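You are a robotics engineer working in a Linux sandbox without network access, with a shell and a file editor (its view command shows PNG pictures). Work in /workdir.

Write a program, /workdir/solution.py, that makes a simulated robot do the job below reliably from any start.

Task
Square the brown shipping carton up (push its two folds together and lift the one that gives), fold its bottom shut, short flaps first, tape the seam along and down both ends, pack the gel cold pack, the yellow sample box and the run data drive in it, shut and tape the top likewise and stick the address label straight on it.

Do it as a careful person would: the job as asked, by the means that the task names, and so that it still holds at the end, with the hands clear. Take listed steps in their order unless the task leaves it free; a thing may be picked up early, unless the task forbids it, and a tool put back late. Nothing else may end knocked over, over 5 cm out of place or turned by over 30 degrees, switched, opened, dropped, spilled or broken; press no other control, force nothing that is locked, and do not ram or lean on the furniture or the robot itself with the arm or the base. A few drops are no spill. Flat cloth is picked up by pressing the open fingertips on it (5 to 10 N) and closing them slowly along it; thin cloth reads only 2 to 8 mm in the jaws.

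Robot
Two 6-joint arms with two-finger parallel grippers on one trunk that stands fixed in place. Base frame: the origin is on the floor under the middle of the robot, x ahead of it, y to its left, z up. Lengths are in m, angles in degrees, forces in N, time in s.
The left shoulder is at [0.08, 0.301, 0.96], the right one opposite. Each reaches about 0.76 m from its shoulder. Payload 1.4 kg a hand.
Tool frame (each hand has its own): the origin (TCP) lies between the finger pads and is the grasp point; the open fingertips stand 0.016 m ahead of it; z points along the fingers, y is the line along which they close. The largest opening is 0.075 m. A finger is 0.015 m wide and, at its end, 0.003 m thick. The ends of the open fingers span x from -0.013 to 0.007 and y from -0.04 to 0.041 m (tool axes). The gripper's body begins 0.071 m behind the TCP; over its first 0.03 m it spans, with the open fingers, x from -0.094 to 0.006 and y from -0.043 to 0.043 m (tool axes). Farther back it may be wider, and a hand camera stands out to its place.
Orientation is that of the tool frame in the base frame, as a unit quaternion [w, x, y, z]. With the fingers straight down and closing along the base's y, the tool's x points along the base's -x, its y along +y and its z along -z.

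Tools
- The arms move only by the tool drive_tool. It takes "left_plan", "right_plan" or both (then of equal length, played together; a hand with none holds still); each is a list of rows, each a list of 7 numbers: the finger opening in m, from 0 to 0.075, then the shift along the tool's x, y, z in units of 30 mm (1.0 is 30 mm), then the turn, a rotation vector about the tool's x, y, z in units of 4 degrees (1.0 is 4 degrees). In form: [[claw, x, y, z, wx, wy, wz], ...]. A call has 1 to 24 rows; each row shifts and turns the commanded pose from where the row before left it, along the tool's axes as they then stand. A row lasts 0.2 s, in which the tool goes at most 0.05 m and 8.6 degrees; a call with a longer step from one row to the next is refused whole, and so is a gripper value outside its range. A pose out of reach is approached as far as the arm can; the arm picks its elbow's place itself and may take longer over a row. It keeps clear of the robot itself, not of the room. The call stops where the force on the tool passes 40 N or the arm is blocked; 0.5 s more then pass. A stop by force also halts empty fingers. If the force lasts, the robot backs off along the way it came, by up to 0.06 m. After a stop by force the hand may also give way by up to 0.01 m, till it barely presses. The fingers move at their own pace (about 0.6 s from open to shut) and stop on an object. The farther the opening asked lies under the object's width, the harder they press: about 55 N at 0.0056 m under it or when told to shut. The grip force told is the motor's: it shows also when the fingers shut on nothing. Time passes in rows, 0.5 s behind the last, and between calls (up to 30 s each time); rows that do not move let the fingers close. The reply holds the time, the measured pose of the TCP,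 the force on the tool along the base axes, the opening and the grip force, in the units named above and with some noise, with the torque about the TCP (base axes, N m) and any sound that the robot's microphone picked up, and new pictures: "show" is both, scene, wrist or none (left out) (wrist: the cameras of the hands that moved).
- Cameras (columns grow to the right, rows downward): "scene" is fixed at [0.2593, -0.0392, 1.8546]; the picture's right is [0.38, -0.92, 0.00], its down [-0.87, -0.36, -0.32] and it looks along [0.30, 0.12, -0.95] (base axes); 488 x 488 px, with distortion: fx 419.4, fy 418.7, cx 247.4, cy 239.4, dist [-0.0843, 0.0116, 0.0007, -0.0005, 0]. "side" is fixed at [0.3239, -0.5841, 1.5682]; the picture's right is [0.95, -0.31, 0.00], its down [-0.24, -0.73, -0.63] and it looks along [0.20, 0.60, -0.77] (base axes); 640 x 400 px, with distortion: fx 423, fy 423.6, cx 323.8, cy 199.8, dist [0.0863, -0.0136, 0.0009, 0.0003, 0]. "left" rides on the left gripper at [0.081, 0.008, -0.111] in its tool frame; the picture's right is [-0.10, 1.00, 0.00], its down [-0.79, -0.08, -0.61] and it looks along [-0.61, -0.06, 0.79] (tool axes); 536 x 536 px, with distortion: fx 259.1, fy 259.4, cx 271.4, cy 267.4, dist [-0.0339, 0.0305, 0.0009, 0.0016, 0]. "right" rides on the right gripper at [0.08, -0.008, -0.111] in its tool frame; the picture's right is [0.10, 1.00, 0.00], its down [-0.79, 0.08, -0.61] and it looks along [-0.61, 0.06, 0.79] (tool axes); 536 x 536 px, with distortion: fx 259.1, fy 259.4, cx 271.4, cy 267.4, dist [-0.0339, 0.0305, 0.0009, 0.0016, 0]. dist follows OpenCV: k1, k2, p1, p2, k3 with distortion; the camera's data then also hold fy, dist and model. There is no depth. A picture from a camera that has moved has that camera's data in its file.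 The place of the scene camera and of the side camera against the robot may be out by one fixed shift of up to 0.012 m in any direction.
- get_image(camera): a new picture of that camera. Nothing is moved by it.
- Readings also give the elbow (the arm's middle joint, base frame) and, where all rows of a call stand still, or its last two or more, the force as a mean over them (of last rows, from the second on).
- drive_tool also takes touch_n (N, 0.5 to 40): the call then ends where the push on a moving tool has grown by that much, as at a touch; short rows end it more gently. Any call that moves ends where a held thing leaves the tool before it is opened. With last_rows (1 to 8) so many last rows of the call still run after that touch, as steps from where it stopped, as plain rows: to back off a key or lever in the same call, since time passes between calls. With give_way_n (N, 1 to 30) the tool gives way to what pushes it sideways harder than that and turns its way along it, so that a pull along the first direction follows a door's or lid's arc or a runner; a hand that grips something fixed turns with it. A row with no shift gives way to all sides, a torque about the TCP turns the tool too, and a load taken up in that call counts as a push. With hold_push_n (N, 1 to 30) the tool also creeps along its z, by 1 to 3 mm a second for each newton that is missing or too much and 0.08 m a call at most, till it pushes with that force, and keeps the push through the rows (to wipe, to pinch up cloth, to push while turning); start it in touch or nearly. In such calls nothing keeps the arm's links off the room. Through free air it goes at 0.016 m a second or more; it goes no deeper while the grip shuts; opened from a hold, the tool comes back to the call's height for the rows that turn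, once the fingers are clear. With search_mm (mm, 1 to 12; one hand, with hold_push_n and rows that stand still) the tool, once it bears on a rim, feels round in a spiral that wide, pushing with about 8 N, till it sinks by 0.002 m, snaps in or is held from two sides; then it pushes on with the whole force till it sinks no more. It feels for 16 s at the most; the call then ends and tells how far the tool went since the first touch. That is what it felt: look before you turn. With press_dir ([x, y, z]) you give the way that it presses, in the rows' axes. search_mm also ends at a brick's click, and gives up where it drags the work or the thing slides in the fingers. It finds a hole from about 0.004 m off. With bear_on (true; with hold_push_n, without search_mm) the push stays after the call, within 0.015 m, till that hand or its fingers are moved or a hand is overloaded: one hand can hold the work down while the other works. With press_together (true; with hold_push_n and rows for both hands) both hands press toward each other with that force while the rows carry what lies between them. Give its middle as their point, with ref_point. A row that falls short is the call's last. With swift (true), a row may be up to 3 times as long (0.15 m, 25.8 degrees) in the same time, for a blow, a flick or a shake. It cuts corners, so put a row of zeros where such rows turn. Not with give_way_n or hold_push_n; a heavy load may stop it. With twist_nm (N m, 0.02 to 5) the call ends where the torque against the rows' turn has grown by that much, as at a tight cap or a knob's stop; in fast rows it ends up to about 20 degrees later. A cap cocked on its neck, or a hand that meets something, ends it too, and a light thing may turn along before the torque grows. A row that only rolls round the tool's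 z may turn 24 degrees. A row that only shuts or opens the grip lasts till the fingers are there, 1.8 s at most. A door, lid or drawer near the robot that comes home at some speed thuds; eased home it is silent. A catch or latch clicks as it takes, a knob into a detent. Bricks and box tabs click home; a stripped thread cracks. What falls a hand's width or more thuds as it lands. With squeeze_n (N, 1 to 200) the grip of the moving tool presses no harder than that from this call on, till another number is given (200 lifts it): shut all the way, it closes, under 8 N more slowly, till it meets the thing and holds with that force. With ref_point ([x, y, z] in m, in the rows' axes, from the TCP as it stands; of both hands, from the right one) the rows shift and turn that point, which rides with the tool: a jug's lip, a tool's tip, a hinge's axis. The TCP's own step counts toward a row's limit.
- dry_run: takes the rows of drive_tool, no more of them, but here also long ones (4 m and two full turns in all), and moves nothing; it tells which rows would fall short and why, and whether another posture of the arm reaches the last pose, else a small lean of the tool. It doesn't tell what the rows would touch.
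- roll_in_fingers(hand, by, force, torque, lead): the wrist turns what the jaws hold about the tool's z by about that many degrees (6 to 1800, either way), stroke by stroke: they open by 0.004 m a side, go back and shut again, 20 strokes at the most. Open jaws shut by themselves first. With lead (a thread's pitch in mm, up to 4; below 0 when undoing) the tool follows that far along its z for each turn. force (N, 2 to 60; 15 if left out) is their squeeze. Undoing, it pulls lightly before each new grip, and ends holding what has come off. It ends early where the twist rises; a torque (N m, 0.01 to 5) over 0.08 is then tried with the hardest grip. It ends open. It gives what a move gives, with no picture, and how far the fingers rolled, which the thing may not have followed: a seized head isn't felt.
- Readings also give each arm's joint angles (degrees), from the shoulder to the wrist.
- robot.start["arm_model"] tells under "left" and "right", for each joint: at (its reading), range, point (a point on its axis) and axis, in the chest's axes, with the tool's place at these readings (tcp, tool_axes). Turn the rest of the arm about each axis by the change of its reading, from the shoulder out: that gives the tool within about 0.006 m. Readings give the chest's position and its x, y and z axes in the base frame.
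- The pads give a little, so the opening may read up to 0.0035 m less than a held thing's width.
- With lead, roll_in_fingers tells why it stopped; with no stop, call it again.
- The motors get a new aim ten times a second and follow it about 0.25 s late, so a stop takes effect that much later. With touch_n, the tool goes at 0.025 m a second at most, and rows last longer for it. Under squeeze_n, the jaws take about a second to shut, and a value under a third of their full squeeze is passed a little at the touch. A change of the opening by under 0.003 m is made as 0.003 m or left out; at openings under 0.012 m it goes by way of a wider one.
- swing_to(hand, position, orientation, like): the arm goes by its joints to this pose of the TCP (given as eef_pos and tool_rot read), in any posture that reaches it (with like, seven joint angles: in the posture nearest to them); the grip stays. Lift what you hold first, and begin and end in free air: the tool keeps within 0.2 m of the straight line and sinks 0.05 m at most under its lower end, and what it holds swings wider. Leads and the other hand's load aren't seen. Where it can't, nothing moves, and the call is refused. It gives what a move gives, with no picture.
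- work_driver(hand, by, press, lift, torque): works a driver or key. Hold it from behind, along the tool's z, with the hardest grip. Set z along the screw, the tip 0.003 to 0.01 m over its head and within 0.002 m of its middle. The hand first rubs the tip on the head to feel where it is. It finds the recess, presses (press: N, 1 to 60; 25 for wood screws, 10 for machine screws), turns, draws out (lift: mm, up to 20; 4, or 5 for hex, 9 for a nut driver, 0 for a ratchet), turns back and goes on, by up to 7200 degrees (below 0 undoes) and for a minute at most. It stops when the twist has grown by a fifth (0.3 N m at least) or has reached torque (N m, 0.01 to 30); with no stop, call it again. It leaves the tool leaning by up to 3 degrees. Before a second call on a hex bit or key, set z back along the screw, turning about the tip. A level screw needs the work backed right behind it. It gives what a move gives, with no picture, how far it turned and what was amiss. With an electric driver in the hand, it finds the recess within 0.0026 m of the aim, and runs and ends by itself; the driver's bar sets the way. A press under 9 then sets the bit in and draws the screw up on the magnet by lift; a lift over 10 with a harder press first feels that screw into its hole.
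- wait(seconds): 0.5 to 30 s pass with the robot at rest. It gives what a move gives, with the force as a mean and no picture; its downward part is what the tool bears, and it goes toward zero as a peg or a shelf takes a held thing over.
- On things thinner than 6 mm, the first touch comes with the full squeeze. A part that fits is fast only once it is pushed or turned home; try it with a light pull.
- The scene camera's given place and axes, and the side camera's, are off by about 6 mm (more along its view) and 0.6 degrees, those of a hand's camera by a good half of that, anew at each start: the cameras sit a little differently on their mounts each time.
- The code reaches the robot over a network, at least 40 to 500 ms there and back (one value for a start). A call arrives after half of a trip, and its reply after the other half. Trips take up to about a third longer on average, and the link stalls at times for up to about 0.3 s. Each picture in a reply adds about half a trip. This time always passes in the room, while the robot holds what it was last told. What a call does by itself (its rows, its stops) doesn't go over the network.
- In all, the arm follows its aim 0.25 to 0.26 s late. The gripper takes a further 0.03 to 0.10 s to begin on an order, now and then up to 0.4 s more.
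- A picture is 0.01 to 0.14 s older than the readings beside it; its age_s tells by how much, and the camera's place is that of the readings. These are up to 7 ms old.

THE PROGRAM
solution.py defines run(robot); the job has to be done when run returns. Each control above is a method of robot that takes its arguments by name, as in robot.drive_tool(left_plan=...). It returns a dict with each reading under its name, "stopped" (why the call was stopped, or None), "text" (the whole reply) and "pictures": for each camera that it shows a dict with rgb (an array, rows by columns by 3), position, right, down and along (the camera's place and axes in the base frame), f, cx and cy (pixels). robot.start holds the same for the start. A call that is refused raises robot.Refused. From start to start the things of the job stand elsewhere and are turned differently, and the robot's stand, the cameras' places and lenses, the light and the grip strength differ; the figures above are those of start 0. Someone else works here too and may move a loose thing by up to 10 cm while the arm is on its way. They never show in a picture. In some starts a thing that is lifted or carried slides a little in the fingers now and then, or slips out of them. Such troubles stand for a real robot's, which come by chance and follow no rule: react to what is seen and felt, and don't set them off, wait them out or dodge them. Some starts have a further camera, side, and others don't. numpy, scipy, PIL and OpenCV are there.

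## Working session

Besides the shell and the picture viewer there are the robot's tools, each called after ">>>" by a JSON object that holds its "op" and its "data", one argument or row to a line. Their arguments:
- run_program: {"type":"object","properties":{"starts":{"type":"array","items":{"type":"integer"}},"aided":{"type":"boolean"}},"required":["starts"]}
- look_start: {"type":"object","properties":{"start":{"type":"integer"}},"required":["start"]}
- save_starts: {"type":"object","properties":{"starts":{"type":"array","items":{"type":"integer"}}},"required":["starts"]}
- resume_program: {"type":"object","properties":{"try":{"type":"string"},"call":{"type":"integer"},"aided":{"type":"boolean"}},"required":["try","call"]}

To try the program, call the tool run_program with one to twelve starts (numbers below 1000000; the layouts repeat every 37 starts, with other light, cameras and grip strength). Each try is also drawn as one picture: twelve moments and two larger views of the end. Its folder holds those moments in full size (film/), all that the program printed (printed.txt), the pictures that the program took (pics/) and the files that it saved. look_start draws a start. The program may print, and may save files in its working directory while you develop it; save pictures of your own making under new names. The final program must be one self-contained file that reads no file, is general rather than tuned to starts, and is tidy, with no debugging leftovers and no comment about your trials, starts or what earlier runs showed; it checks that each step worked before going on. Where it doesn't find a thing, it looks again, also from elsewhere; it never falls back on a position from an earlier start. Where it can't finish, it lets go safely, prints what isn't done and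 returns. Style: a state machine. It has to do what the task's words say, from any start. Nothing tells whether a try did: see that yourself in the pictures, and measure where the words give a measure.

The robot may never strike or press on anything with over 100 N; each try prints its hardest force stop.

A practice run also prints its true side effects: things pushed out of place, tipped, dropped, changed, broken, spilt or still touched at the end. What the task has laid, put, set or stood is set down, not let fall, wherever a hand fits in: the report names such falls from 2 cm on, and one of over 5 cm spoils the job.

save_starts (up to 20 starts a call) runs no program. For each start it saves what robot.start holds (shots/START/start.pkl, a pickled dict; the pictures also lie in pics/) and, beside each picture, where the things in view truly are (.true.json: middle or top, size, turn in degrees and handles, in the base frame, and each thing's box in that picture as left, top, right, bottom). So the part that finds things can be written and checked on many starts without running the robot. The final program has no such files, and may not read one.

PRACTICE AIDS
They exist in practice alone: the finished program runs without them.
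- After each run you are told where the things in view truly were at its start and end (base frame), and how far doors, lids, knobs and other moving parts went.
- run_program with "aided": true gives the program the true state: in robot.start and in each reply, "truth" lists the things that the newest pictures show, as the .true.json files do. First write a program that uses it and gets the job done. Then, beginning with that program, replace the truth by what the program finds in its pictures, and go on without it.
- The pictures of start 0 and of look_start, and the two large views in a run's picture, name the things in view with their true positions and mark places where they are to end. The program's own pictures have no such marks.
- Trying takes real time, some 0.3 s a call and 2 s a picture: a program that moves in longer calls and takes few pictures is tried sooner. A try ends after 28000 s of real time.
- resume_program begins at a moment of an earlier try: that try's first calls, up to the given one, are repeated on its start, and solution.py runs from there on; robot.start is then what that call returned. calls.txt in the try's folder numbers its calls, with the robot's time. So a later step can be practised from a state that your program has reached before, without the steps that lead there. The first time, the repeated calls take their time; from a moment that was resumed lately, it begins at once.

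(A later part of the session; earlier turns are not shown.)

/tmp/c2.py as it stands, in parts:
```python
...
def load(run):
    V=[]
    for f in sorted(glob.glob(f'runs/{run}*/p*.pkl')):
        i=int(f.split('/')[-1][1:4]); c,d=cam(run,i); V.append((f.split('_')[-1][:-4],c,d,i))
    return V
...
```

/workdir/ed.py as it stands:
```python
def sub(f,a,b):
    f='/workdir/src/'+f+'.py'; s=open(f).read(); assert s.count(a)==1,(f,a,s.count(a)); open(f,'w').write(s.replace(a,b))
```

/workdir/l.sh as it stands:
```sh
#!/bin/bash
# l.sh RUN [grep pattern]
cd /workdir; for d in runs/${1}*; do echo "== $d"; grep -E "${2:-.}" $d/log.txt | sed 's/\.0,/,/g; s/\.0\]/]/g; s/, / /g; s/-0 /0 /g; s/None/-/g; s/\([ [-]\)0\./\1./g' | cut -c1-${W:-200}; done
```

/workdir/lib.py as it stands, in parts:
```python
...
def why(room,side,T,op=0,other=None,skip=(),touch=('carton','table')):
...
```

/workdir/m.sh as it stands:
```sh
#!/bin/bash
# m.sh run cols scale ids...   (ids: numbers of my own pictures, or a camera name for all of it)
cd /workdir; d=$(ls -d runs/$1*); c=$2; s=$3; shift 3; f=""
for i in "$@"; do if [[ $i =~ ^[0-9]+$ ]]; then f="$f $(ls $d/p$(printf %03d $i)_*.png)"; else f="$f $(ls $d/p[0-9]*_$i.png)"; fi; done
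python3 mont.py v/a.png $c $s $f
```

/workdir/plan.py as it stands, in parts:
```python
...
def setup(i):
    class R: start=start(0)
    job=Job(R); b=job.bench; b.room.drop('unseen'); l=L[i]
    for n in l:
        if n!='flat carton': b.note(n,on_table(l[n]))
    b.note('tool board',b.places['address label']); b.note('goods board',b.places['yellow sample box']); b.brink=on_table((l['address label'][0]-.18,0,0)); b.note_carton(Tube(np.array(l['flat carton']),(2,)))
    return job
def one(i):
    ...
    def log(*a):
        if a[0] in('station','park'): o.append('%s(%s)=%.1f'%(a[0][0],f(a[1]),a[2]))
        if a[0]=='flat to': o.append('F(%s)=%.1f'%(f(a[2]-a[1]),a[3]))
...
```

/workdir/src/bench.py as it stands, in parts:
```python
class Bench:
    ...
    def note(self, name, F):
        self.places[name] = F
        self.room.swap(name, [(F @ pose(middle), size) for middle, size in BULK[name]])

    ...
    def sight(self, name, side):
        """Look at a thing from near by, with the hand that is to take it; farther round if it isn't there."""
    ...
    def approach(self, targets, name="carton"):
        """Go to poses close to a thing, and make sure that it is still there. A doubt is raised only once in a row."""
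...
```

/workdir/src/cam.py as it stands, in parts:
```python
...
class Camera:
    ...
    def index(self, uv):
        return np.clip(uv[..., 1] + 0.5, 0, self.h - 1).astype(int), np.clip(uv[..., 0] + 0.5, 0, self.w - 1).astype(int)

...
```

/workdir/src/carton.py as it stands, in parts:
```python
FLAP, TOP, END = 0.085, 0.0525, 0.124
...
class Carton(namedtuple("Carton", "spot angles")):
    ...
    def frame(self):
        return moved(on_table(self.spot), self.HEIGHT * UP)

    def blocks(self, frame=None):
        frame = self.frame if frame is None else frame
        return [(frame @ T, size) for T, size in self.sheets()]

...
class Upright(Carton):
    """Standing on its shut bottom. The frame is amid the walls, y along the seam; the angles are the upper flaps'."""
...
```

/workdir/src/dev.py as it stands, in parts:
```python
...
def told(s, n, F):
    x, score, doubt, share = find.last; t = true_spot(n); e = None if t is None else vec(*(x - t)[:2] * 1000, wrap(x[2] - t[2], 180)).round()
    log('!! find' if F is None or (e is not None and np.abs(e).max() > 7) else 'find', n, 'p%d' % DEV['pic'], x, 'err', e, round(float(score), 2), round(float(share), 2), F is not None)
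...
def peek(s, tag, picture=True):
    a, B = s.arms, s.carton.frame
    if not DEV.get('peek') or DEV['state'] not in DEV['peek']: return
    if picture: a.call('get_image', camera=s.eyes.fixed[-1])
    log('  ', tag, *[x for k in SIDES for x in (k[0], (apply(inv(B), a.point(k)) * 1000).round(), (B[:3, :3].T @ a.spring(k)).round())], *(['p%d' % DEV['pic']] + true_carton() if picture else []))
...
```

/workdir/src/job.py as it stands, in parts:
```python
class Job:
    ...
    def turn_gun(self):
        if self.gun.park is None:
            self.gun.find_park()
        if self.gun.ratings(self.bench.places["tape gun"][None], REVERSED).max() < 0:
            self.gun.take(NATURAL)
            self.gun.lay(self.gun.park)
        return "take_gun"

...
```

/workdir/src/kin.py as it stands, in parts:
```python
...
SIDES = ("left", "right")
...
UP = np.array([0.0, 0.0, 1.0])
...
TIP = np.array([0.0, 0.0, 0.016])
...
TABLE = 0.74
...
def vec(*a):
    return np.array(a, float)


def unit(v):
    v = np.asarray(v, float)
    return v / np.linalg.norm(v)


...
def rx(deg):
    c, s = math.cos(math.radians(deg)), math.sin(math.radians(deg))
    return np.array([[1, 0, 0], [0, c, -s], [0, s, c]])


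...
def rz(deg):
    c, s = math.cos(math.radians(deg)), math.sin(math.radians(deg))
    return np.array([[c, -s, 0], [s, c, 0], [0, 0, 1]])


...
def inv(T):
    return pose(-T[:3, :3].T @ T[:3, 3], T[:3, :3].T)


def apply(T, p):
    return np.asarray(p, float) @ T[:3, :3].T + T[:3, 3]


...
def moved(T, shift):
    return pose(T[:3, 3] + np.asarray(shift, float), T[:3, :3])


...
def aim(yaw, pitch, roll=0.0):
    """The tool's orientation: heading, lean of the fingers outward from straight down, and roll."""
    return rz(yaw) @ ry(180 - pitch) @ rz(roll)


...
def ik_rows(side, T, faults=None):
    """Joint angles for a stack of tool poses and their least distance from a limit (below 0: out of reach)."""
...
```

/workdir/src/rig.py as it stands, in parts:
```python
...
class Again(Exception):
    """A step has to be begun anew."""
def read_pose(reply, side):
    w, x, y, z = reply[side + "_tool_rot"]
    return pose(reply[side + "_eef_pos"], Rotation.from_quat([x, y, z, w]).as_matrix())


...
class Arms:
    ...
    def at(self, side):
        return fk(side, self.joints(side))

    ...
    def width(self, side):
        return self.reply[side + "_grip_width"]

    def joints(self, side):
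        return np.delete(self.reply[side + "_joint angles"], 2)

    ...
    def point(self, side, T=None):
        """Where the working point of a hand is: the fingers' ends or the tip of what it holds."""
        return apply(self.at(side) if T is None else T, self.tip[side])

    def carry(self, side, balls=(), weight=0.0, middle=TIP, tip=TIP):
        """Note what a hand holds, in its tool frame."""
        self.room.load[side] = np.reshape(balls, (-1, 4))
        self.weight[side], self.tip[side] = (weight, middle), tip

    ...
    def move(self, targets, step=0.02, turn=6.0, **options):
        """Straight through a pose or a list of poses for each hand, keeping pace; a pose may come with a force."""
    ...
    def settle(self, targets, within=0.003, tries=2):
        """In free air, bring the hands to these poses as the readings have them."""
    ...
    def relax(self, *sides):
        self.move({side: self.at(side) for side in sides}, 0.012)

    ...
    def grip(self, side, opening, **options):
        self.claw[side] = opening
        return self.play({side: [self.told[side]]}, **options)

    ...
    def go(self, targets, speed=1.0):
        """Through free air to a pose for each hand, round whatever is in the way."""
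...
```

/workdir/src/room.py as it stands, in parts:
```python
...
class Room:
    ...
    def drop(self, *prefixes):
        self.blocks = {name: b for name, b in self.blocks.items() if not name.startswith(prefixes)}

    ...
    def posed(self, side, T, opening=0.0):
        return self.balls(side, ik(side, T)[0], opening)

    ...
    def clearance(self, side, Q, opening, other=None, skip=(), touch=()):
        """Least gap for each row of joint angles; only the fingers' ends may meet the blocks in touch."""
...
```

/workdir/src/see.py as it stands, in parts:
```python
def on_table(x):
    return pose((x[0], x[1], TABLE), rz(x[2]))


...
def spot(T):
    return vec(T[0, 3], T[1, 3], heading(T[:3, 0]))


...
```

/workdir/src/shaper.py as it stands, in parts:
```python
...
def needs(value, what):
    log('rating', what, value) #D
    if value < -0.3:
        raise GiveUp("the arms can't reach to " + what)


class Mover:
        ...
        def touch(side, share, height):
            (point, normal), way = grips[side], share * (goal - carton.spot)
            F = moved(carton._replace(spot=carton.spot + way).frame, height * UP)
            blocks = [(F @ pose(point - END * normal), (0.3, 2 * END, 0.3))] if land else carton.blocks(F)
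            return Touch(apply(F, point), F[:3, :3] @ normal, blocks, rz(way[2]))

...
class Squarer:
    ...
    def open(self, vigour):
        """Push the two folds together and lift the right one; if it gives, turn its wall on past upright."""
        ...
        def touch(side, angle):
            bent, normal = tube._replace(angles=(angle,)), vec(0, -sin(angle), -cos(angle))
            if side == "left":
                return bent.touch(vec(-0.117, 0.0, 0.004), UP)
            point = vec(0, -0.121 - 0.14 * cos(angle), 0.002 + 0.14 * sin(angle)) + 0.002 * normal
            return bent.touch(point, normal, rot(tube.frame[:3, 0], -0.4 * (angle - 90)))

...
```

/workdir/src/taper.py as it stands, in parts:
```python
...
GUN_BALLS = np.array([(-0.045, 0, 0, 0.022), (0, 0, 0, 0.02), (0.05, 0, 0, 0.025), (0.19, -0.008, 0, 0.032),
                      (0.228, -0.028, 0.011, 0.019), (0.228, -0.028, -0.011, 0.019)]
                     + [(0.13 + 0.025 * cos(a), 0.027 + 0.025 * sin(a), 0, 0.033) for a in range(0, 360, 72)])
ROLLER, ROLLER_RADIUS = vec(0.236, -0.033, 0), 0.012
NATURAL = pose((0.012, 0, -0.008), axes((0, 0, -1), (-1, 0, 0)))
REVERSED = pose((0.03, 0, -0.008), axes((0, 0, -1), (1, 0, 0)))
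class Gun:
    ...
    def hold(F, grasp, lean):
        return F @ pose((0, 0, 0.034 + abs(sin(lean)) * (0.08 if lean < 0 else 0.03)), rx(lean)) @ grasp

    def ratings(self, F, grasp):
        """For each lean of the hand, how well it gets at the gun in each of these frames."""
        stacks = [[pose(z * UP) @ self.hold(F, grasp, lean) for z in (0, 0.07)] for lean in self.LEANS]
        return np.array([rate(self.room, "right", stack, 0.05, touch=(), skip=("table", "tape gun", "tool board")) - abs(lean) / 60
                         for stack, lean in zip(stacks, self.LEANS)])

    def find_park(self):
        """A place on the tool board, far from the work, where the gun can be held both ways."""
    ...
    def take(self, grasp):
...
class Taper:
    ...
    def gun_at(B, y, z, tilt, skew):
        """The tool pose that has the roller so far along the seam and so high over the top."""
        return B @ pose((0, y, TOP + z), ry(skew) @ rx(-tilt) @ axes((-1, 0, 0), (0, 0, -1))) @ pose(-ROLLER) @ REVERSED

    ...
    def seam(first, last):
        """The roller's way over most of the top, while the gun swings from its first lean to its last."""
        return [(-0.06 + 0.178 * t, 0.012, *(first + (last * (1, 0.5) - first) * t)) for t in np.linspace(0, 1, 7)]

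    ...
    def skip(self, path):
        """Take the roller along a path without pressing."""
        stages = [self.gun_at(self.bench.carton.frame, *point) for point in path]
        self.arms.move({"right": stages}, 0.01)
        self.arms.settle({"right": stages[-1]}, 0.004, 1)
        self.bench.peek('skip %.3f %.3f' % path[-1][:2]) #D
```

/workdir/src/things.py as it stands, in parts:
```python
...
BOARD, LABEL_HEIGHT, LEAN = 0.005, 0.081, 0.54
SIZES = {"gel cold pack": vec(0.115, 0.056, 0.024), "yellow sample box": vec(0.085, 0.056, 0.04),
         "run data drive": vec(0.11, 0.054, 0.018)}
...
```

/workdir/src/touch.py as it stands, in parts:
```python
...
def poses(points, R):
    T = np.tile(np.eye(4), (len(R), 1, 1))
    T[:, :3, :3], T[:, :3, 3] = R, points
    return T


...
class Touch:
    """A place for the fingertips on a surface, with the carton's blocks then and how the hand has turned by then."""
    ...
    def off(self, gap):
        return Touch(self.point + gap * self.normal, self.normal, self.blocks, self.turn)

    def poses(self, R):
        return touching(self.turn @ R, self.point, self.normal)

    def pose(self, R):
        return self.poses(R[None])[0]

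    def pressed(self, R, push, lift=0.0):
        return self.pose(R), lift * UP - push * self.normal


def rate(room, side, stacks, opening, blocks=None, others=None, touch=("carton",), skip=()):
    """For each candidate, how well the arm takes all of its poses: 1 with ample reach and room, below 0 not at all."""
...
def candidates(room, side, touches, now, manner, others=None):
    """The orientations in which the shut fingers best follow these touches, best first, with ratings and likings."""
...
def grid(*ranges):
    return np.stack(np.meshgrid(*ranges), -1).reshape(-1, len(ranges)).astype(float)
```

```bash
cd /workdir && cat > src/packer.py <<'EOF'


class Packer:
    """Packs with the left hand: the two flat things on each other at the far wall, the yellow box at the near one."""

    SEATS = dict(zip(SIZES, [(0.034, 0.014), (-0.034, 0.005), (0.034, 0.014)]))
    FLOOR = 0.007 - Upright.HEIGHT
    OPEN_TIPS = np.array([(x, y, 0.016) for x in (-0.013, 0.007) for y in (-0.04, 0.04)])
    GRASPS = grid(range(-60, 61, 10), range(-15, 16, 5), (0, 180))
    ENTRIES = grid((90, -90), range(-15, 16, 5), range(-12, 13, 4), range(-30, 31, 15), (-15, 0, 15))

    def __init__(self, bench):
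        self.bench, self.arms, self.room = bench, bench.arms, bench.room
        self.packed = []
        self.entries = {up: np.array([rz(turn) @ rx(tilt + more_tilt * up ** 2) @ aim(0, pitch + more_pitch * up ** 2)
                                      for turn, pitch, tilt, more_pitch, more_tilt in self.ENTRIES]) for up in (1, 0.75, 0.5, 0.25, 0)}

    def plan_pick(self, name):
        """Rating, the tool pose to grip a thing in, and the frame that the thing takes between the jaws."""
        F, (pitch, tilt, roll) = self.bench.places[name], self.GRASPS.T
        R = np.array([rx(t) @ aim(0, p, r) for p, t, r in self.GRASPS])
        height = BOARD + 0.004 + np.maximum(SIZES[name][2] / 2, -(self.OPEN_TIPS @ R.transpose(0, 2, 1))[..., 2].min(1))
        T = F @ poses(np.outer(height, UP), R)
        value = rate(self.room, "left", [T, pose(0.07 * UP) @ T], 0.075, touch=("table", "goods board"), skip=(name,))
        i = np.argmax(3 * np.minimum(value, 0.4) - np.abs(pitch) / 80 - np.abs(tilt) / 20 - np.abs(ik_rows("left", T)[0][:, 5]) / 2000)
        return value[i] - abs(tilt[i]) / 50, T[i], F @ pose(height[i] * UP, rx(tilt[i])) @ pose(-height[i] * UP)

    def plan_place(self, box, seat, height, upward=-UP):
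        """Rating and the hand's way down to a height over a seat; upward is the held thing's top in the tool frame."""
        end, top = vec(*seat, self.FLOOR + height), vec(seat[0] / 2, seat[1], 0.2)
        stacks = [box.frame @ poses(end + (top - end) * up, R) for up, R in self.entries.items()]
        value = rate(self.room, "left", stacks, 0.066, [box.blocks()] * 5, touch=("table",))
        slant = np.degrees(np.arccos(np.clip(self.entries[0][:, 2] @ upward, -1, 1)))
        i = np.argmax(np.minimum(value, 0.5) - slant / 80 - np.abs(self.ENTRIES[:, 3:]).sum(1) / 500)
        return value[i], [stack[i] for stack in stacks]

    def rating(self, box):
        return 3 * min(self.plan_place(box, seat, 0.024)[0] for seat in set(self.SEATS.values()))

    def drag(self, name):
        """Slide a thing that lies too far off toward the shoulder, under the fingertips."""
        arms, F = self.arms, self.bench.places[name]
        way, top = unit(vec(0.06, 0.3, TABLE) - F[:3, 3]), apply(F, (0, 0, BOARD + SIZES[name][2]))
        start, end = Touch(top + 0.008 * way, UP), Touch(top + 0.098 * way, UP)
        self.room.drop(name)
        R, value, _ = candidates(self.room, "left", [start.off(0.04), start, end], arms.at("left")[:3, :3], end_on)
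        self.bench.note(name, F)
        needs(value[0], "take the " + name)
        arms.claw["left"] = 0.0
        self.bench.approach({"left": start.off(0.04).pose(R[0])}, name)
        arms.settle({"left": start.off(0.02).pose(R[0])})
        arms.move({"left": [start.pose(R[0]), start.pressed(R[0], 5), *((touch.pose(R[0]), 3 * way - 5 * UP) for touch in (start, end)),
                            end.pose(R[0]), end.off(0.04).pose(R[0])]}, 0.009)
        self.bench.note(name, moved(F, 0.09 * way))

    def pick(self, name):
        arms, (_, T, F), (length, width, height) = self.arms, self.plan_pick(name), SIZES[name]
        arms.claw["left"] = 0.075
        self.bench.approach({"left": moved(T, 0.07 * UP)}, name)
        arms.settle({"left": moved(T, 0.045 * UP)})
        arms.settle({"left": T})
        arms.grip("left", 0.0, squeeze_n=12)
        arms.hold(0.5)
        log('pick', name, _, (inv(F) @ T)[:3, 2], 'width', arms.width('left')) #D
        if abs(arms.width("left") - width) > 0.007:
            arms.grip("left", 0.075, squeeze_n=200)
            raise Again("the %s wasn't gripped" % name)
        middle = vec(0, 0, BOARD + height / 2)
        self.bench.take_up("left", name, inv(T) @ F, [(x * length, 0, middle[2], 0.03) for x in (-0.3, 0, 0.3)], 1.0, middle)
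        arms.move({"left": moved(T, 0.07 * UP)}, 0.012)

    def place(self):
        arms, (name, held) = self.arms, self.bench.held["left"]
        under = sum(SIZES[other][2] for other in self.packed if self.SEATS[other] == self.SEATS[name])
        value, path = self.plan_place(self.bench.carton, self.SEATS[name], under + inv(held)[2, 3] - BOARD, held[:3, 2])
        needs(value, "pack the carton")
        self.bench.approach({"left": path[0]})
        arms.settle({"left": path[0]})
        arms.move({"left": path[1:3]}, 0.015)
        arms.settle({"left": path[3]})
        arms.move({"left": [path[4], (path[4], -2 * UP)]}, 0.008)
        self.bench.peek('down'); self.told(name) #D
        self.bench.let_go("left", 0.068)
        self.packed.append(name)
        arms.move({"left": path[3::-1]})
        self.told(name) #D


class Labeller:
    """Draws the label off its feeder by a corner and sticks it on the near long flap, along the seam."""

    PINCHES = np.array([pose((-0.047, 0.028, 0), aim(yaw, pitch, -90)) for pitch in (68, 62) for yaw in (-75, -62, -88, -50)])
    SEAT = pose((-0.045, 0, TOP), rz(90))
    DABS = ((0.03, -0.01), (0, 0), (-0.035, -0.018), (-0.035, 0.018), (0.035, 0.018))

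    def __init__(self, bench):
        self.bench, self.arms, self.room = bench, bench.arms, bench.room

    @staticmethod
    def back(T, by, up=0.0):
        """Tool poses drawn back level, against the way that the fingers point."""
        T, way = T.copy(), T[..., :2, 2]
        T[..., :2, 3] -= by * way / np.linalg.norm(way, axis=-1, keepdims=True)
        return pose(up * UP) @ T

    def plan_draw(self):
        """Rating, the best pinch in the label's frame, and the hand's way: before the label, at it, and off the feeder."""
        F = moved(self.bench.places["address label"], LABEL_HEIGHT * UP)
        stacks = [F @ pose((-out, 0, up)) @ self.PINCHES for out, up in ((0, 0), (0.02, 0.01), (0.06, 0.02), (0.08, 0.05))]
        stacks.insert(0, self.back(stacks[0], 0.045))
        value = rate(self.room, "right", stacks, 0.045, touch=("address label",)) - np.arange(len(self.PINCHES)) / 30
        return value.max(), self.PINCHES[value.argmax()], [stack[value.argmax()] for stack in stacks]

    def plan(self, box, pinch):
        """Rating, the right hand's pose with the label in its seat, and the left hand's touches with its orientation."""
        T = box.frame @ self.SEAT @ pinch
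        stacks = [self.back(T[None], *shift) for shift in ((0, 0.1), (0, 0.016), (0.05, 0.016))]
        reach = rate(self.room, "right", stacks, 0.015, skip=("carton",))[0]
        dabs = [box.touch(apply(self.SEAT, (*point, 0)), UP) for point in self.DABS]
        others = [self.room.posed("right", stack[0]) for stack in stacks[1:]]
        R, value, _ = candidates(self.room, "left", [dabs[0], dabs[3]], self.arms.at("left")[:3, :3], end_on, others)
        return min(reach, value[0]), T, dabs, R[0]

    def draw(self):
        arms = self.arms
        self.bench.sight("address label", "right")
        value, pinch, path = self.plan_draw()
        needs(value, "take the label")
        arms.claw["right"] = 0.045
        self.bench.approach({"right": path[0]}, "address label")
        arms.settle({"right": path[0]})
        arms.settle({"right": path[1]})
        arms.grip("right", 0.0, squeeze_n=30)
        arms.hold(0.5)
        self.told('pinched') #D
        for T in path[2:]:
            arms.move({"right": T}, 0.008)
            self.told('out') #D
        self.bench.take_up("right", "label", inv(pinch), [(x, -0.005, z, 0.04) for x, z in ((-0.02, -0.015), (0.015, -0.035))])

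    def stick(self):
        arms = self.arms
        value, T, dabs, R = self.plan(self.bench.carton, inv(self.bench.held["right"][1]))
        needs(value, "stick the label on")
        arms.claw["left"] = 0.0
        self.bench.approach({"right": self.back(T, 0, 0.1)})
        arms.settle({"right": self.back(T, 0, 0.1)})
        self.told('over') #D
        arms.move({"right": self.back(T, 0, 0.008)}, 0.008)
        self.told('low') #D
        arms.carry("right")
        arms.go({"left": dabs[0].off(0.03).pose(R)}, 0.7)
        arms.move({"left": [dabs[0].pose(R), dabs[0].pressed(R, 8)]}, 0.008)
        self.told('pressed') #D
        self.bench.let_go("right", 0.015)
        arms.move({"right": [self.back(T, 0.01, 0.014), self.back(T, 0.05, 0.016)]}, 0.008)
        self.told('left') #D
        arms.move({"left": [stage for dab in dabs for stage in (dab.off(0.02).pose(R), dab.pose(R), dab.pressed(R, 8), dab.pressed(R, 8),
                                                                dab.pose(R), dab.off(0.02).pose(R))][3:]}, 0.012)
        self.told('dabbed') #D
EOF
cat > /tmp/e.py <<'EOF'
from ed import sub
# slip detection
sub('rig', """            if reply["stopped"] or "out of reach" in reply["text"]:
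                for side in paths:
                    self.told[side], self.sent[side] = self.joints(side), read_pose(reply, side)
                self.unsure.update(SIDES)
                return False
        return True
""", """            short = reply["stopped"] or "out of reach" in reply["text"]
            if short:
                for side in paths:
                    self.told[side], self.sent[side] = self.joints(side), read_pose(reply, side)
                self.unsure.update(SIDES)
            if any(map(self.emptied, SIDES)):
                raise Again("a thing has slipped out of the fingers")
            if short:
                return False
        return True
""")
sub('rig', """    def call(self, name""", """    def emptied(self, side):
        return self.weight[side][0] > 0 and self.width(side) < 0.012

    def call(self, name""")
sub('bench', """        self.places, self.carton, self.brink, self.doubted = {}, None, None, False
""", """        self.places, self.held, self.carton, self.brink, self.doubted = {}, {}, None, None, False
""")
sub('bench', """    def floor_room(""", """    def take_up(self, side, name, held, balls, weight=0.0, middle=(0, 0, 0), tip=None):
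        \"\"\"Note a thing as held: its frame in the tool's, and in its own frame its bulk, middle and working point.\"\"\"
        self.held[side] = name, held
        self.room.drop(name)
        self.arms.carry(side, [(*apply(held, ball[:3]), ball[3]) for ball in balls], weight, apply(held, middle),
                        TIP if tip is None else apply(held, tip))

    def let_go(self, side, opening):
        self.held.pop(side, None)
        self.arms.carry(side)
        self.arms.trim[side] = np.zeros(6)
        self.arms.relax(side)
        self.arms.grip(side, opening, squeeze_n=200)

    def withdraw(self):
        \"\"\"Note where a thing has slipped out, and lift both hands off whatever they are near.\"\"\"
        arms, lifts, targets = self.arms, np.arange(0, 0.23, 0.02), {}
        for side in filter(arms.emptied, SIDES):
            name, held = self.held.pop(side)
            arms.carry(side)
            self.note(name, on_table(spot(arms.at(side) @ held)))
        for side in SIDES:
            if side not in self.held and arms.width(side) > arms.claw[side] + 0.001:
                self.let_go(side, 0.07)
            T = np.array([moved(arms.at(side), lift * UP) for lift in lifts])
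            Q, margin = ik_rows(side, T)
            gap = np.minimum(self.room.clearance(side, Q, arms.width(side)), 0.03)
            targets[side] = T[np.argmax(gap - lifts / 50 - (margin < min(0, margin[0])))]
        arms.move(targets, 0.012)

    def floor_room(""")
sub('taper', """        self.home = self.park = self.grasp = None
""", """        self.home = self.park = None
""")
sub('taper', """        if not self.in_hand():
            arms.grip("right", 0.05)
            arms.move({"right": moved(T, 0.07 * UP)})
            raise Again("the tape gun wasn't gripped")
        back, self.grasp = inv(grasp), grasp
        self.room.drop("tape gun")
        arms.carry("right", np.column_stack([apply(back, GUN_BALLS[:, :3]), GUN_BALLS[:, 3]]), 4.3,
                   apply(back, (0.11, 0.005, 0)), apply(back, ROLLER))
        arms.move({"right": moved(T, 0.08 * UP)}, 0.012)

    def in_hand(self):
        return 0.016 < self.arms.width("right") < 0.03

    def lay(self, F):
        arms = self.arms
        T = self.hold(F, self.grasp, self.LEANS[self.ratings(F[None], self.grasp).argmax()])
""", """        if not 0.016 < arms.width("right") < 0.03:
            arms.grip("right", 0.05)
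            raise Again("the tape gun wasn't gripped")
        self.bench.take_up("right", "tape gun", inv(grasp), GUN_BALLS, 4.3, (0.11, 0.005, 0), ROLLER)
        arms.move({"right": moved(T, 0.08 * UP)}, 0.012)

    def in_hand(self):
        return "right" in self.bench.held

    def lay(self, F):
        \"\"\"Lay the gun down in a frame on the table; if it lies elsewhere, it is taken up first.\"\"\"
        if not self.in_hand():
            ends = np.array([self.bench.places["tape gun"], F])
            self.take(max((NATURAL, REVERSED), key=lambda grasp: self.ratings(ends, grasp).max(0).min()))
        arms, grasp = self.arms, inv(self.bench.held["right"][1])
        T = self.hold(F, grasp, self.LEANS[self.ratings(F[None], grasp).argmax()])
""")
sub('taper', """        self.let_go()
        self.bench.note("tape gun", F)

    def let_go(self):
        arms, self.grasp = self.arms, None
        arms.carry("right")
        arms.trim["right"] = np.zeros(6)
        arms.relax("right")
        arms.grip("right", 0.05)
        arms.move""", """        self.bench.let_go("right", 0.05)
        self.bench.note("tape gun", F)
        arms.move""")
sub('taper', """        self.skip([(self.WALL + 0.02, -0.04, *last), (self.WALL + 0.025, 0.06, *last)])
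""", """        arms.move({"right": self.gun_at(B, self.WALL + 0.02, self.DOWN, *last)}, 0.01)
""")
EOF
PYTHONPATH=. python3 /tmp/e.py && sed -i 's/taper.py job.py/taper.py packer.py job.py/' src/order && cat > /tmp/a.py <<'EOF'
exec(open('plan.py').read().split('def one')[0])
for i in range(37):
    job=setup(i); b=job.bench; b.room.drop('carton'); lab=Labeller(b); o=[]
    v,p,_=lab.plan_draw(); o.append('home %.1f %d'%(v,[np.allclose(p,x) for x in lab.PINCHES].index(True)))
    job.gun.find_park(); b.note('tape gun',job.gun.park)
    v,p,path=lab.plan_draw(); o.append('park %.1f %d'%(v,[np.allclose(p,x) for x in lab.PINCHES].index(True)))
    if v<.3: o.append(min((why(b.room,'right',T,.045,touch=('address label',))[1:] for T in path),key=lambda w:min(w[0]/15,w[1][0][0]/.02)))
    print(i,spot(b.places['address label']).round(2),spot(inv(b.places['address label'])@job.gun.park).round(2),*o)
EOF
./p /tmp/a.py
```

```text
0 [ 0.56 -0.35 -1.  ] [  0.04   0.21 -56.  ] home 0.2 3 park 1.0 1
1 [ 0.5 -0.4  6. ] [  0.07   0.19 -68.  ] home 0.2 3 park 1.0 1
2 [ 0.44 -0.39  0.  ] [  0.1    0.17 -68.  ] home 0.2 3 park 1.0 1
3 [ 0.39 -0.36  2.  ] [   0.16   -0.05 -110.  ] home 0.1 2 park 0.2 2 (24, [(0.006, 'address label 0', 'fb'), (0.027, 'address label 1', 'fb')])
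4 [ 0.4  -0.48  6.  ] [  0.16   0.11 -92.  ] home 0.1 2 park 0.4 4
5 [ 0.46 -0.38 -2.  ] [  0.06   0.19 -62.  ] home 0.2 3 park 1.0 1
6 [ 0.53 -0.46 10.  ] [  0.11   0.19 -80.  ] home 0.2 3 park 1.0 1
7 [ 0.39 -0.42  2.  ] [  0.16   0.05 -92.  ] home 0.1 2 park 0.2 2 (21, [(0.006, 'address label 0', 'fb'), (0.027, 'address label 1', 'fb')])
8 [ 0.36 -0.44 -5.  ] [   0.16   -0.06 -110.  ] home -0.1 2 park -0.1 2 (25, [(-0.0, 'own'), (0.028, 'stand', 'cam')])
9 [ 0.33 -0.53 -4.  ] [   0.17    0.03 -104.  ] home 0.1 6 park 0.1 6 (27, [(0.005, 'stand', 'cam'), (0.011, 'address label 0', 'fb')])
10 [ 0.5 -0.5  3. ] [  0.11   0.19 -80.  ] home 0.2 3 park 1.0 1
11 [ 0.41 -0.57 -6.  ] [  0.17   0.13 -98.  ] home 0.1 3 park 0.8 5
12 [ 0.34 -0.46 -9.  ] [   0.16   -0.06 -110.  ] home -0.3 2 park -0.6 6 (29, [(-0.009, 'own'), (0.039, 'stand', 'cam')])
13 [ 0.38 -0.49 -2.  ] [  0.16   0.09 -92.  ] home 0.1 2 park 0.3 4 (19, [(0.009, 'stand', 'cam'), (0.039, 'address label 0', 'fb')])
14 [ 0.41 -0.33  7.  ] [  0.16   0.05 -92.  ] home 0.1 2 park 0.2 2 (23, [(0.006, 'address label 0', 'fb'), (0.027, 'address label 1', 'fb')])
15 [ 0.5  -0.46  3.  ] [  0.1    0.18 -74.  ] home 0.2 3 park 1.0 1
16 [ 0.44 -0.51 -8.  ] [  0.1    0.18 -74.  ] home 0.2 3 park 1.0 1
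17 [ 0.38 -0.42  1.  ] [  0.16   0.03 -92.  ] home 0.1 2 park 0.2 2 (22, [(0.005, 'stand', 'cam'), (0.021, 'address label 0', 'fb')])
18 [ 0.4  -0.38  2.  ] [  0.16   0.05 -92.  ] home 0.1 2 park 0.2 2 (24, [(0.006, 'address label 0', 'fb'), (0.027, 'address label 1', 'fb')])
19 [ 0.38 -0.41  3.  ] [  0.16   0.   -92.  ] home -0.1 2 park -0.1 2 (22, [(0.0, 'stand', 'cam'), (0.021, 'address label 0', 'fb')])
20 [ 0.48 -0.41 -1.  ] [  0.08   0.18 -68.  ] home 0.2 3 park 1.0 1
21 [  0.41  -0.39 -11.  ] [  0.11   0.16 -62.  ] home 0.1 3 park 0.8 5
22 [ 0.4 -0.3  5. ] [   0.16   -0.03 -104.  ] home 0.0 6 park 0.4 4
23 [ 0.33 -0.47 -4.  ] [   0.16   -0.07 -110.  ] home -1.6 6 park -1.6 6 (26, [(-0.028, 'own'), (0.027, 'stand', 'tip')])
24 [ 0.35 -0.47 -5.  ] [   0.16   -0.05 -110.  ] home -0.8 6 park -0.8 6 (27, [(-0.011, 'own'), (0.039, 'stand', 'cam')])
25 [ 0.47 -0.51  0.  ] [  0.1    0.19 -74.  ] home 0.2 3 park 1.0 1
26 [ 0.47 -0.44  1.  ] [  0.07   0.21 -68.  ] home 0.2 3 park 1.0 1
27 [ 0.4  -0.42 -4.  ] [  0.14   0.11 -80.  ] home 0.1 2 park 0.5 0
28 [ 0.39 -0.46 10.  ] [   0.17    0.05 -104.  ] home 0.0 6 park 0.3 4 (10, [(0.009, 'stand', 'cam'), (0.039, 'address label 0', 'fb')])
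29 [ 0.34 -0.54 -2.  ] [   0.17    0.05 -104.  ] home 0.0 6 park 0.1 6 (29, [(0.005, 'stand', 'cam'), (0.011, 'address label 0', 'fb')])
30 [ 0.36 -0.41 -4.  ] [   0.16   -0.07 -110.  ] home -0.1 2 park -0.4 6 (29, [(-0.003, 'own'), (0.039, 'stand', 'cam')])
31 [ 0.37 -0.42 -1.  ] [ 0.16 -0.07 74.  ] home -0.2 2 park -0.6 6 (29, [(-0.008, 'own'), (0.039, 'stand', 'cam')])
32 [ 0.28 -0.37 -7.  ] [   0.16   -0.07 -110.  ] home -1.1 6 park -1.1 6 (17, [(-0.017, 'own'), (-0.013, 'stand', 'tip')])
33 [ 0.32 -0.44  1.  ] [   0.16   -0.07 -110.  ] home -1.7 4 park -1.7 4 (11, [(-0.032, 'own'), (0.002, 'stand', 'fb')])
34 [ 0.41 -0.4  -6.  ] [  0.13   0.13 -74.  ] home 0.1 2 park 0.6 0
35 [ 0.36 -0.44 -6.  ] [ 0.16 -0.06 74.  ] home 0.1 2 park 0.1 2 (25, [(0.004, 'stand', 'cam'), (0.021, 'address label 0', 'fb')])
36 [ 0.47 -0.36  6.  ] [  0.08   0.17 -68.  ] home 0.1 3 park 1.0 1
```

```bash
cd /workdir; ls runs | tr '\n' ' ' | cut -c1-1500; grep -l "address label" runs/*/log.txt | head -3; grep -l "^shut" runs/*/log.txt
```

```text
003_start0 004_start32 005_start30 006_start3 007_start32 008_start3 009_start22 010_start22 011_start22 012_start22 013_start22 014_start22 015_start22 016_start3 017_start3 018_start3 019_start3 020_start3 021_start3 022_start3 023_start3 024_start3 025_start3 026_start3 027_start3 028_start3 029_start3 030_start9 031_start3 032_start3 033_start3 034_start3 035_start3 036_start3 037_start3 038_start104 038_start3 038_start46 039_start3 040_start3 041_start3 042_start3 043_start3 044_start3 045_start3 046_start3 047_start3 048_start28 048_start3 048_start9 049_start0 049_start14 049_start20 049_start22 049_start33 049_start8 050_start3 051_start10 052_start3 053_start3 054_start3 055_start3 056_start3 057_start3 058_start1 058_start2 058_start4 058_start7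 058_start9 059_start4 060_start1 060_start2 060_start4 060_start9 061_start4 062_start4 063_start4 064_start4 065_start4 066_start4 067_start4 068_start4 069_start4 070_start4 
runs/049_start0/log.txt
runs/049_start14/log.txt
runs/049_start20/log.txt
runs/013_start22/log.txt
runs/033_start3/log.txt
runs/041_start3/log.txt
runs/055_start3/log.txt
```

```bash
cd /workdir && W=150 ./l.sh 041 | head -30; ls runs/041*/ | tr '\n' ' ' | cut -c1-600; ls runs/041*/pics | head -8 | tr '\n' ' '; cat mont.py | head -20
```

```text
== runs/041_start3
pre #375 [.391 -.358 .821] -88.0 0 [.076 .114 0] [.82 .821] [.33 -.294 .82] .045 [0 0 0]
in #378 [.391 -.358 .821] -88.0 0 [.076 .114 0] [.82 .821] [.343 -.33 .821] .045 [1 -2 -1]
MARK pinch 379
shut #383 [.39 -.359 .825] -88.0 5 [.076 .114 0] [.82 .831] [.339 -.329 .819] .01 [2 -2 -0]
  >>#384 ['stopped in row 3 (right hand): the held thing left the tool; the commanded pose is now the measured one']
0.02 #386 [.382 -.358 .821] -82.0 1 [.076 .114 0] [.819 .822] [.325 -.332 .832] .0 [0 0 -0]
0.06 #389 [.341 -.36 .826] -81.0 13 [.076 .114 0] [.812 .841] [.284 -.335 .843] .0 [0 1 -0]
0.1 #392 [.3 -.358 .84] -81.0 31 [.076 .114 0] [.81 .871] [.244 -.337 .864] .0 [0 1 -0]
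MARK held 393
over #398 [.45 .061 .985] 50.0 50 [.076 .114 0] [.932 1.037] [.478 .008 1.006] .0 [0 0 -0]
0.045 #402 [.451 .065 .955] 50.0 37 [.076 .114 0] [.918 .993] [.48 .008 .972] .0 [0 0 0]
0.03 #405 [.452 .067 .944] 51.0 24 [.076 .114 0] [.917 .971] [.479 .008 .957] .0 [1 1 -0]
0.015 #408 [.452 .069 .933] 51.0 11 [.076 .114 0] [.92 .947] [.479 .008 .942] .0 [0 0 -0]
0.008 #411 [.453 .069 .929] 51.0 2 [.076 .114 0] [.928 .931] [.479 .007 .934] .0 [1 1 -0]
open #414 [.452 .068 .929] 53.0 0 [.076 .114 0] [.928 .929] [.48 .008 .938] .015 [0 0 -0]
0.015 #417 [.444 .054 .929] 52.0 1 [.076 .114 0] [.928 .93] [.472 -.006 .94] .015 [0 0 0]
0.035 #420 [.434 .037 .929] 53.0 1 [.076 .114 0] [.928 .93] [.463 -.021 .942] .015 [-1 -1 1]
0.07 #423 [.425 -.014 .896] 68.0 69 [.076 .114 0] [.839 .953] [.444 -.052 .941] .015 [0 0 0]
  BOX  #424 [.436 .032 .876] -45.0 90 wall 87.8 bot [100.1 90.5 90.3 90.2] top [0 0 1.2 1.1]
calls.txt film film.png log.txt mark_held.json mark_pinch.json p001_right.pkl p001_right.png p002_scene.pkl p002_scene.png p003_right.pkl p003_right.png p004_scene.pkl p004_scene.png p005_right.pkl p005_right.png p006_scene.pkl p006_scene.png p007_right.pkl p007_right.png p008_scene.pkl p008_scene.png p009_right.pkl p009_right.png p010_scene.pkl p010_scene.png p011_right.pkl p011_right.png p012_scene.pkl p012_scene.png p013_right.pkl p013_right.png p014_scene.pkl p014_scene.png p015_side.pkl p015_side.png p016_right.pkl p016_right.png p017_scene.pkl p017_scene.png p018_right.pkl p018_right.png
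422_right.json 422_right.png 423_scene.json 423_scene.png 425_right.json 425_right.png 426_scene.json 426_scene.png import sys
from PIL import Image, ImageDraw
def mont(files,out,cols=3,scale=1.0,labels=None):
    ims=[Image.open(f).convert('RGB') if isinstance(f,str) else f for f in files]
    ims=[i.resize((int(i.width*scale),int(i.height*scale)),Image.LANCZOS) for i in ims]
    w=max(i.width for i in ims);h=max(i.height for i in ims)
    rows=(len(ims)+cols-1)//cols
    M=Image.new('RGB',(w*cols,h*rows))
    d=ImageDraw.Draw(M)
    for k,i in enumerate(ims):
        M.paste(i,((k%cols)*w,(k//cols)*h))
        t=labels[k] if labels else (files[k][-28:] if isinstance(files[k],str) else str(k))
        d.rectangle([(k%cols)*w,(k//cols)*h,(k%cols)*w+6*len(t)+4,(k//cols)*h+12],fill=(0,0,0))
        d.text(((k%cols)*w+2,(k//cols)*h),t,fill=(255,255,0))
    M.save(out)
if __name__=='__main__':
    mont(sys.argv[4:],sys.argv[1],int(sys.argv[2]),float(sys.argv[3]))
```

```bash
cd /workdir && ./m.sh 041 4 0.55 1 3 5 7 11 13 15 22
```

```text
(no output)
```

View /workdir/v/a.png

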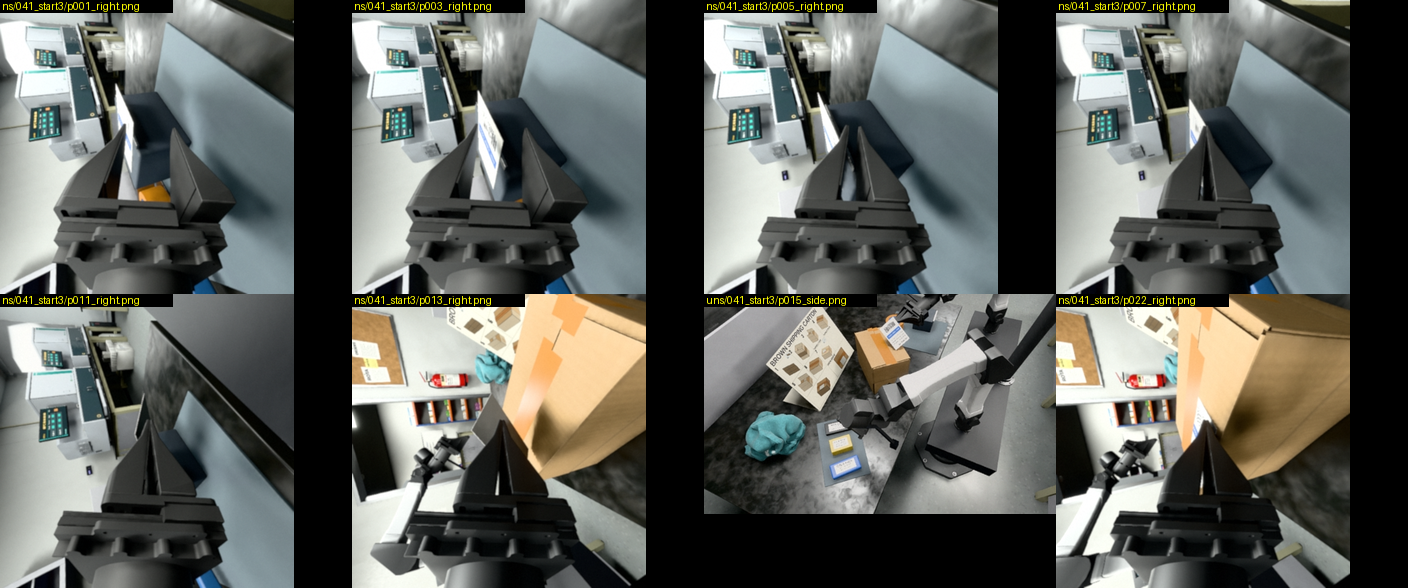

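```bash
cd /workdir && cat > /tmp/a.py <<'EOF'
exec(open('plan.py').read().split('def one')[0])
O=grid([s*h for s in (-1,1) for h in (50,62,75,88,100,112)],(68,60,52),(-90,90))
P=np.array([pose((-.047,-.028*np.sign(h),0),aim(h,p,r)) for h,p,r in O])
for i in (3,8,9,12,19,23,24,29,30,31,32,33,35):
    job=setup(i); b=job.bench; b.room.drop('carton'); lab=Labeller(b)
    job.gun.find_park(); b.note('tape gun',job.gun.park)
    F=moved(b.places['address label'],LABEL_HEIGHT*UP); S=[F@pose((-o,0,u))@P for o,u in((0,0),(.01,.02),(.01,.09))]; S.insert(0,lab.back(S[0],.04))
    v=rate(b.room,'right',S,.045,touch=('address label',)); k=np.argsort(-v)[:3]; k2=np.argmax(v-9*(O[:,1]<65))
    print(i,*['%d/%d/%d=%.1f'%(*O[j],v[j]) for j in (*k,k2)])
EOF
./p /tmp/a.py; python3 - <<'EOF'
import json,glob
for t in json.load(open(glob.glob('/workdir/shots/3/pics/*scene*.true.json')[0])):
    if 'label' in str(t): print(t)
EOF
```

```text
3 50/52/90=1.0 -62/52/-90=1.0 62/52/90=1.0 -75/68/-90=0.6
8 50/52/90=1.0 50/60/90=0.7 50/68/90=0.7 50/68/90=0.7
9 -88/52/-90=0.4 -75/52/-90=0.4 -88/60/-90=0.3 -88/68/-90=0.3
12 50/52/90=1.0 50/60/90=1.0 -75/52/-90=0.7 -75/68/-90=0.6
19 50/52/90=1.0 50/60/90=0.9 -62/52/-90=0.7 -75/68/-90=0.6
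23 50/52/90=0.8 -88/52/-90=0.4 50/60/90=0.4 -88/68/-90=0.3
24 50/52/90=1.0 -75/52/-90=0.7 50/60/90=0.6 -75/68/-90=0.4
29 -88/52/-90=0.4 -75/52/-90=0.4 -88/60/-90=0.3 -88/68/-90=0.3
30 62/52/90=1.0 -75/52/-90=0.7 50/52/90=0.7 -75/68/-90=0.6
31 50/52/90=1.0 50/60/90=0.7 -75/52/-90=0.7 -75/68/-90=0.6
32 75/52/90=0.2 62/52/90=0.2 88/52/90=0.2 62/68/90=-3.1
33 50/52/90=0.7 -88/52/-90=0.4 50/60/90=0.3 -100/68/-90=-2.2
35 50/52/90=1.0 -62/52/-90=0.8 62/52/90=0.8 50/68/90=0.7
```

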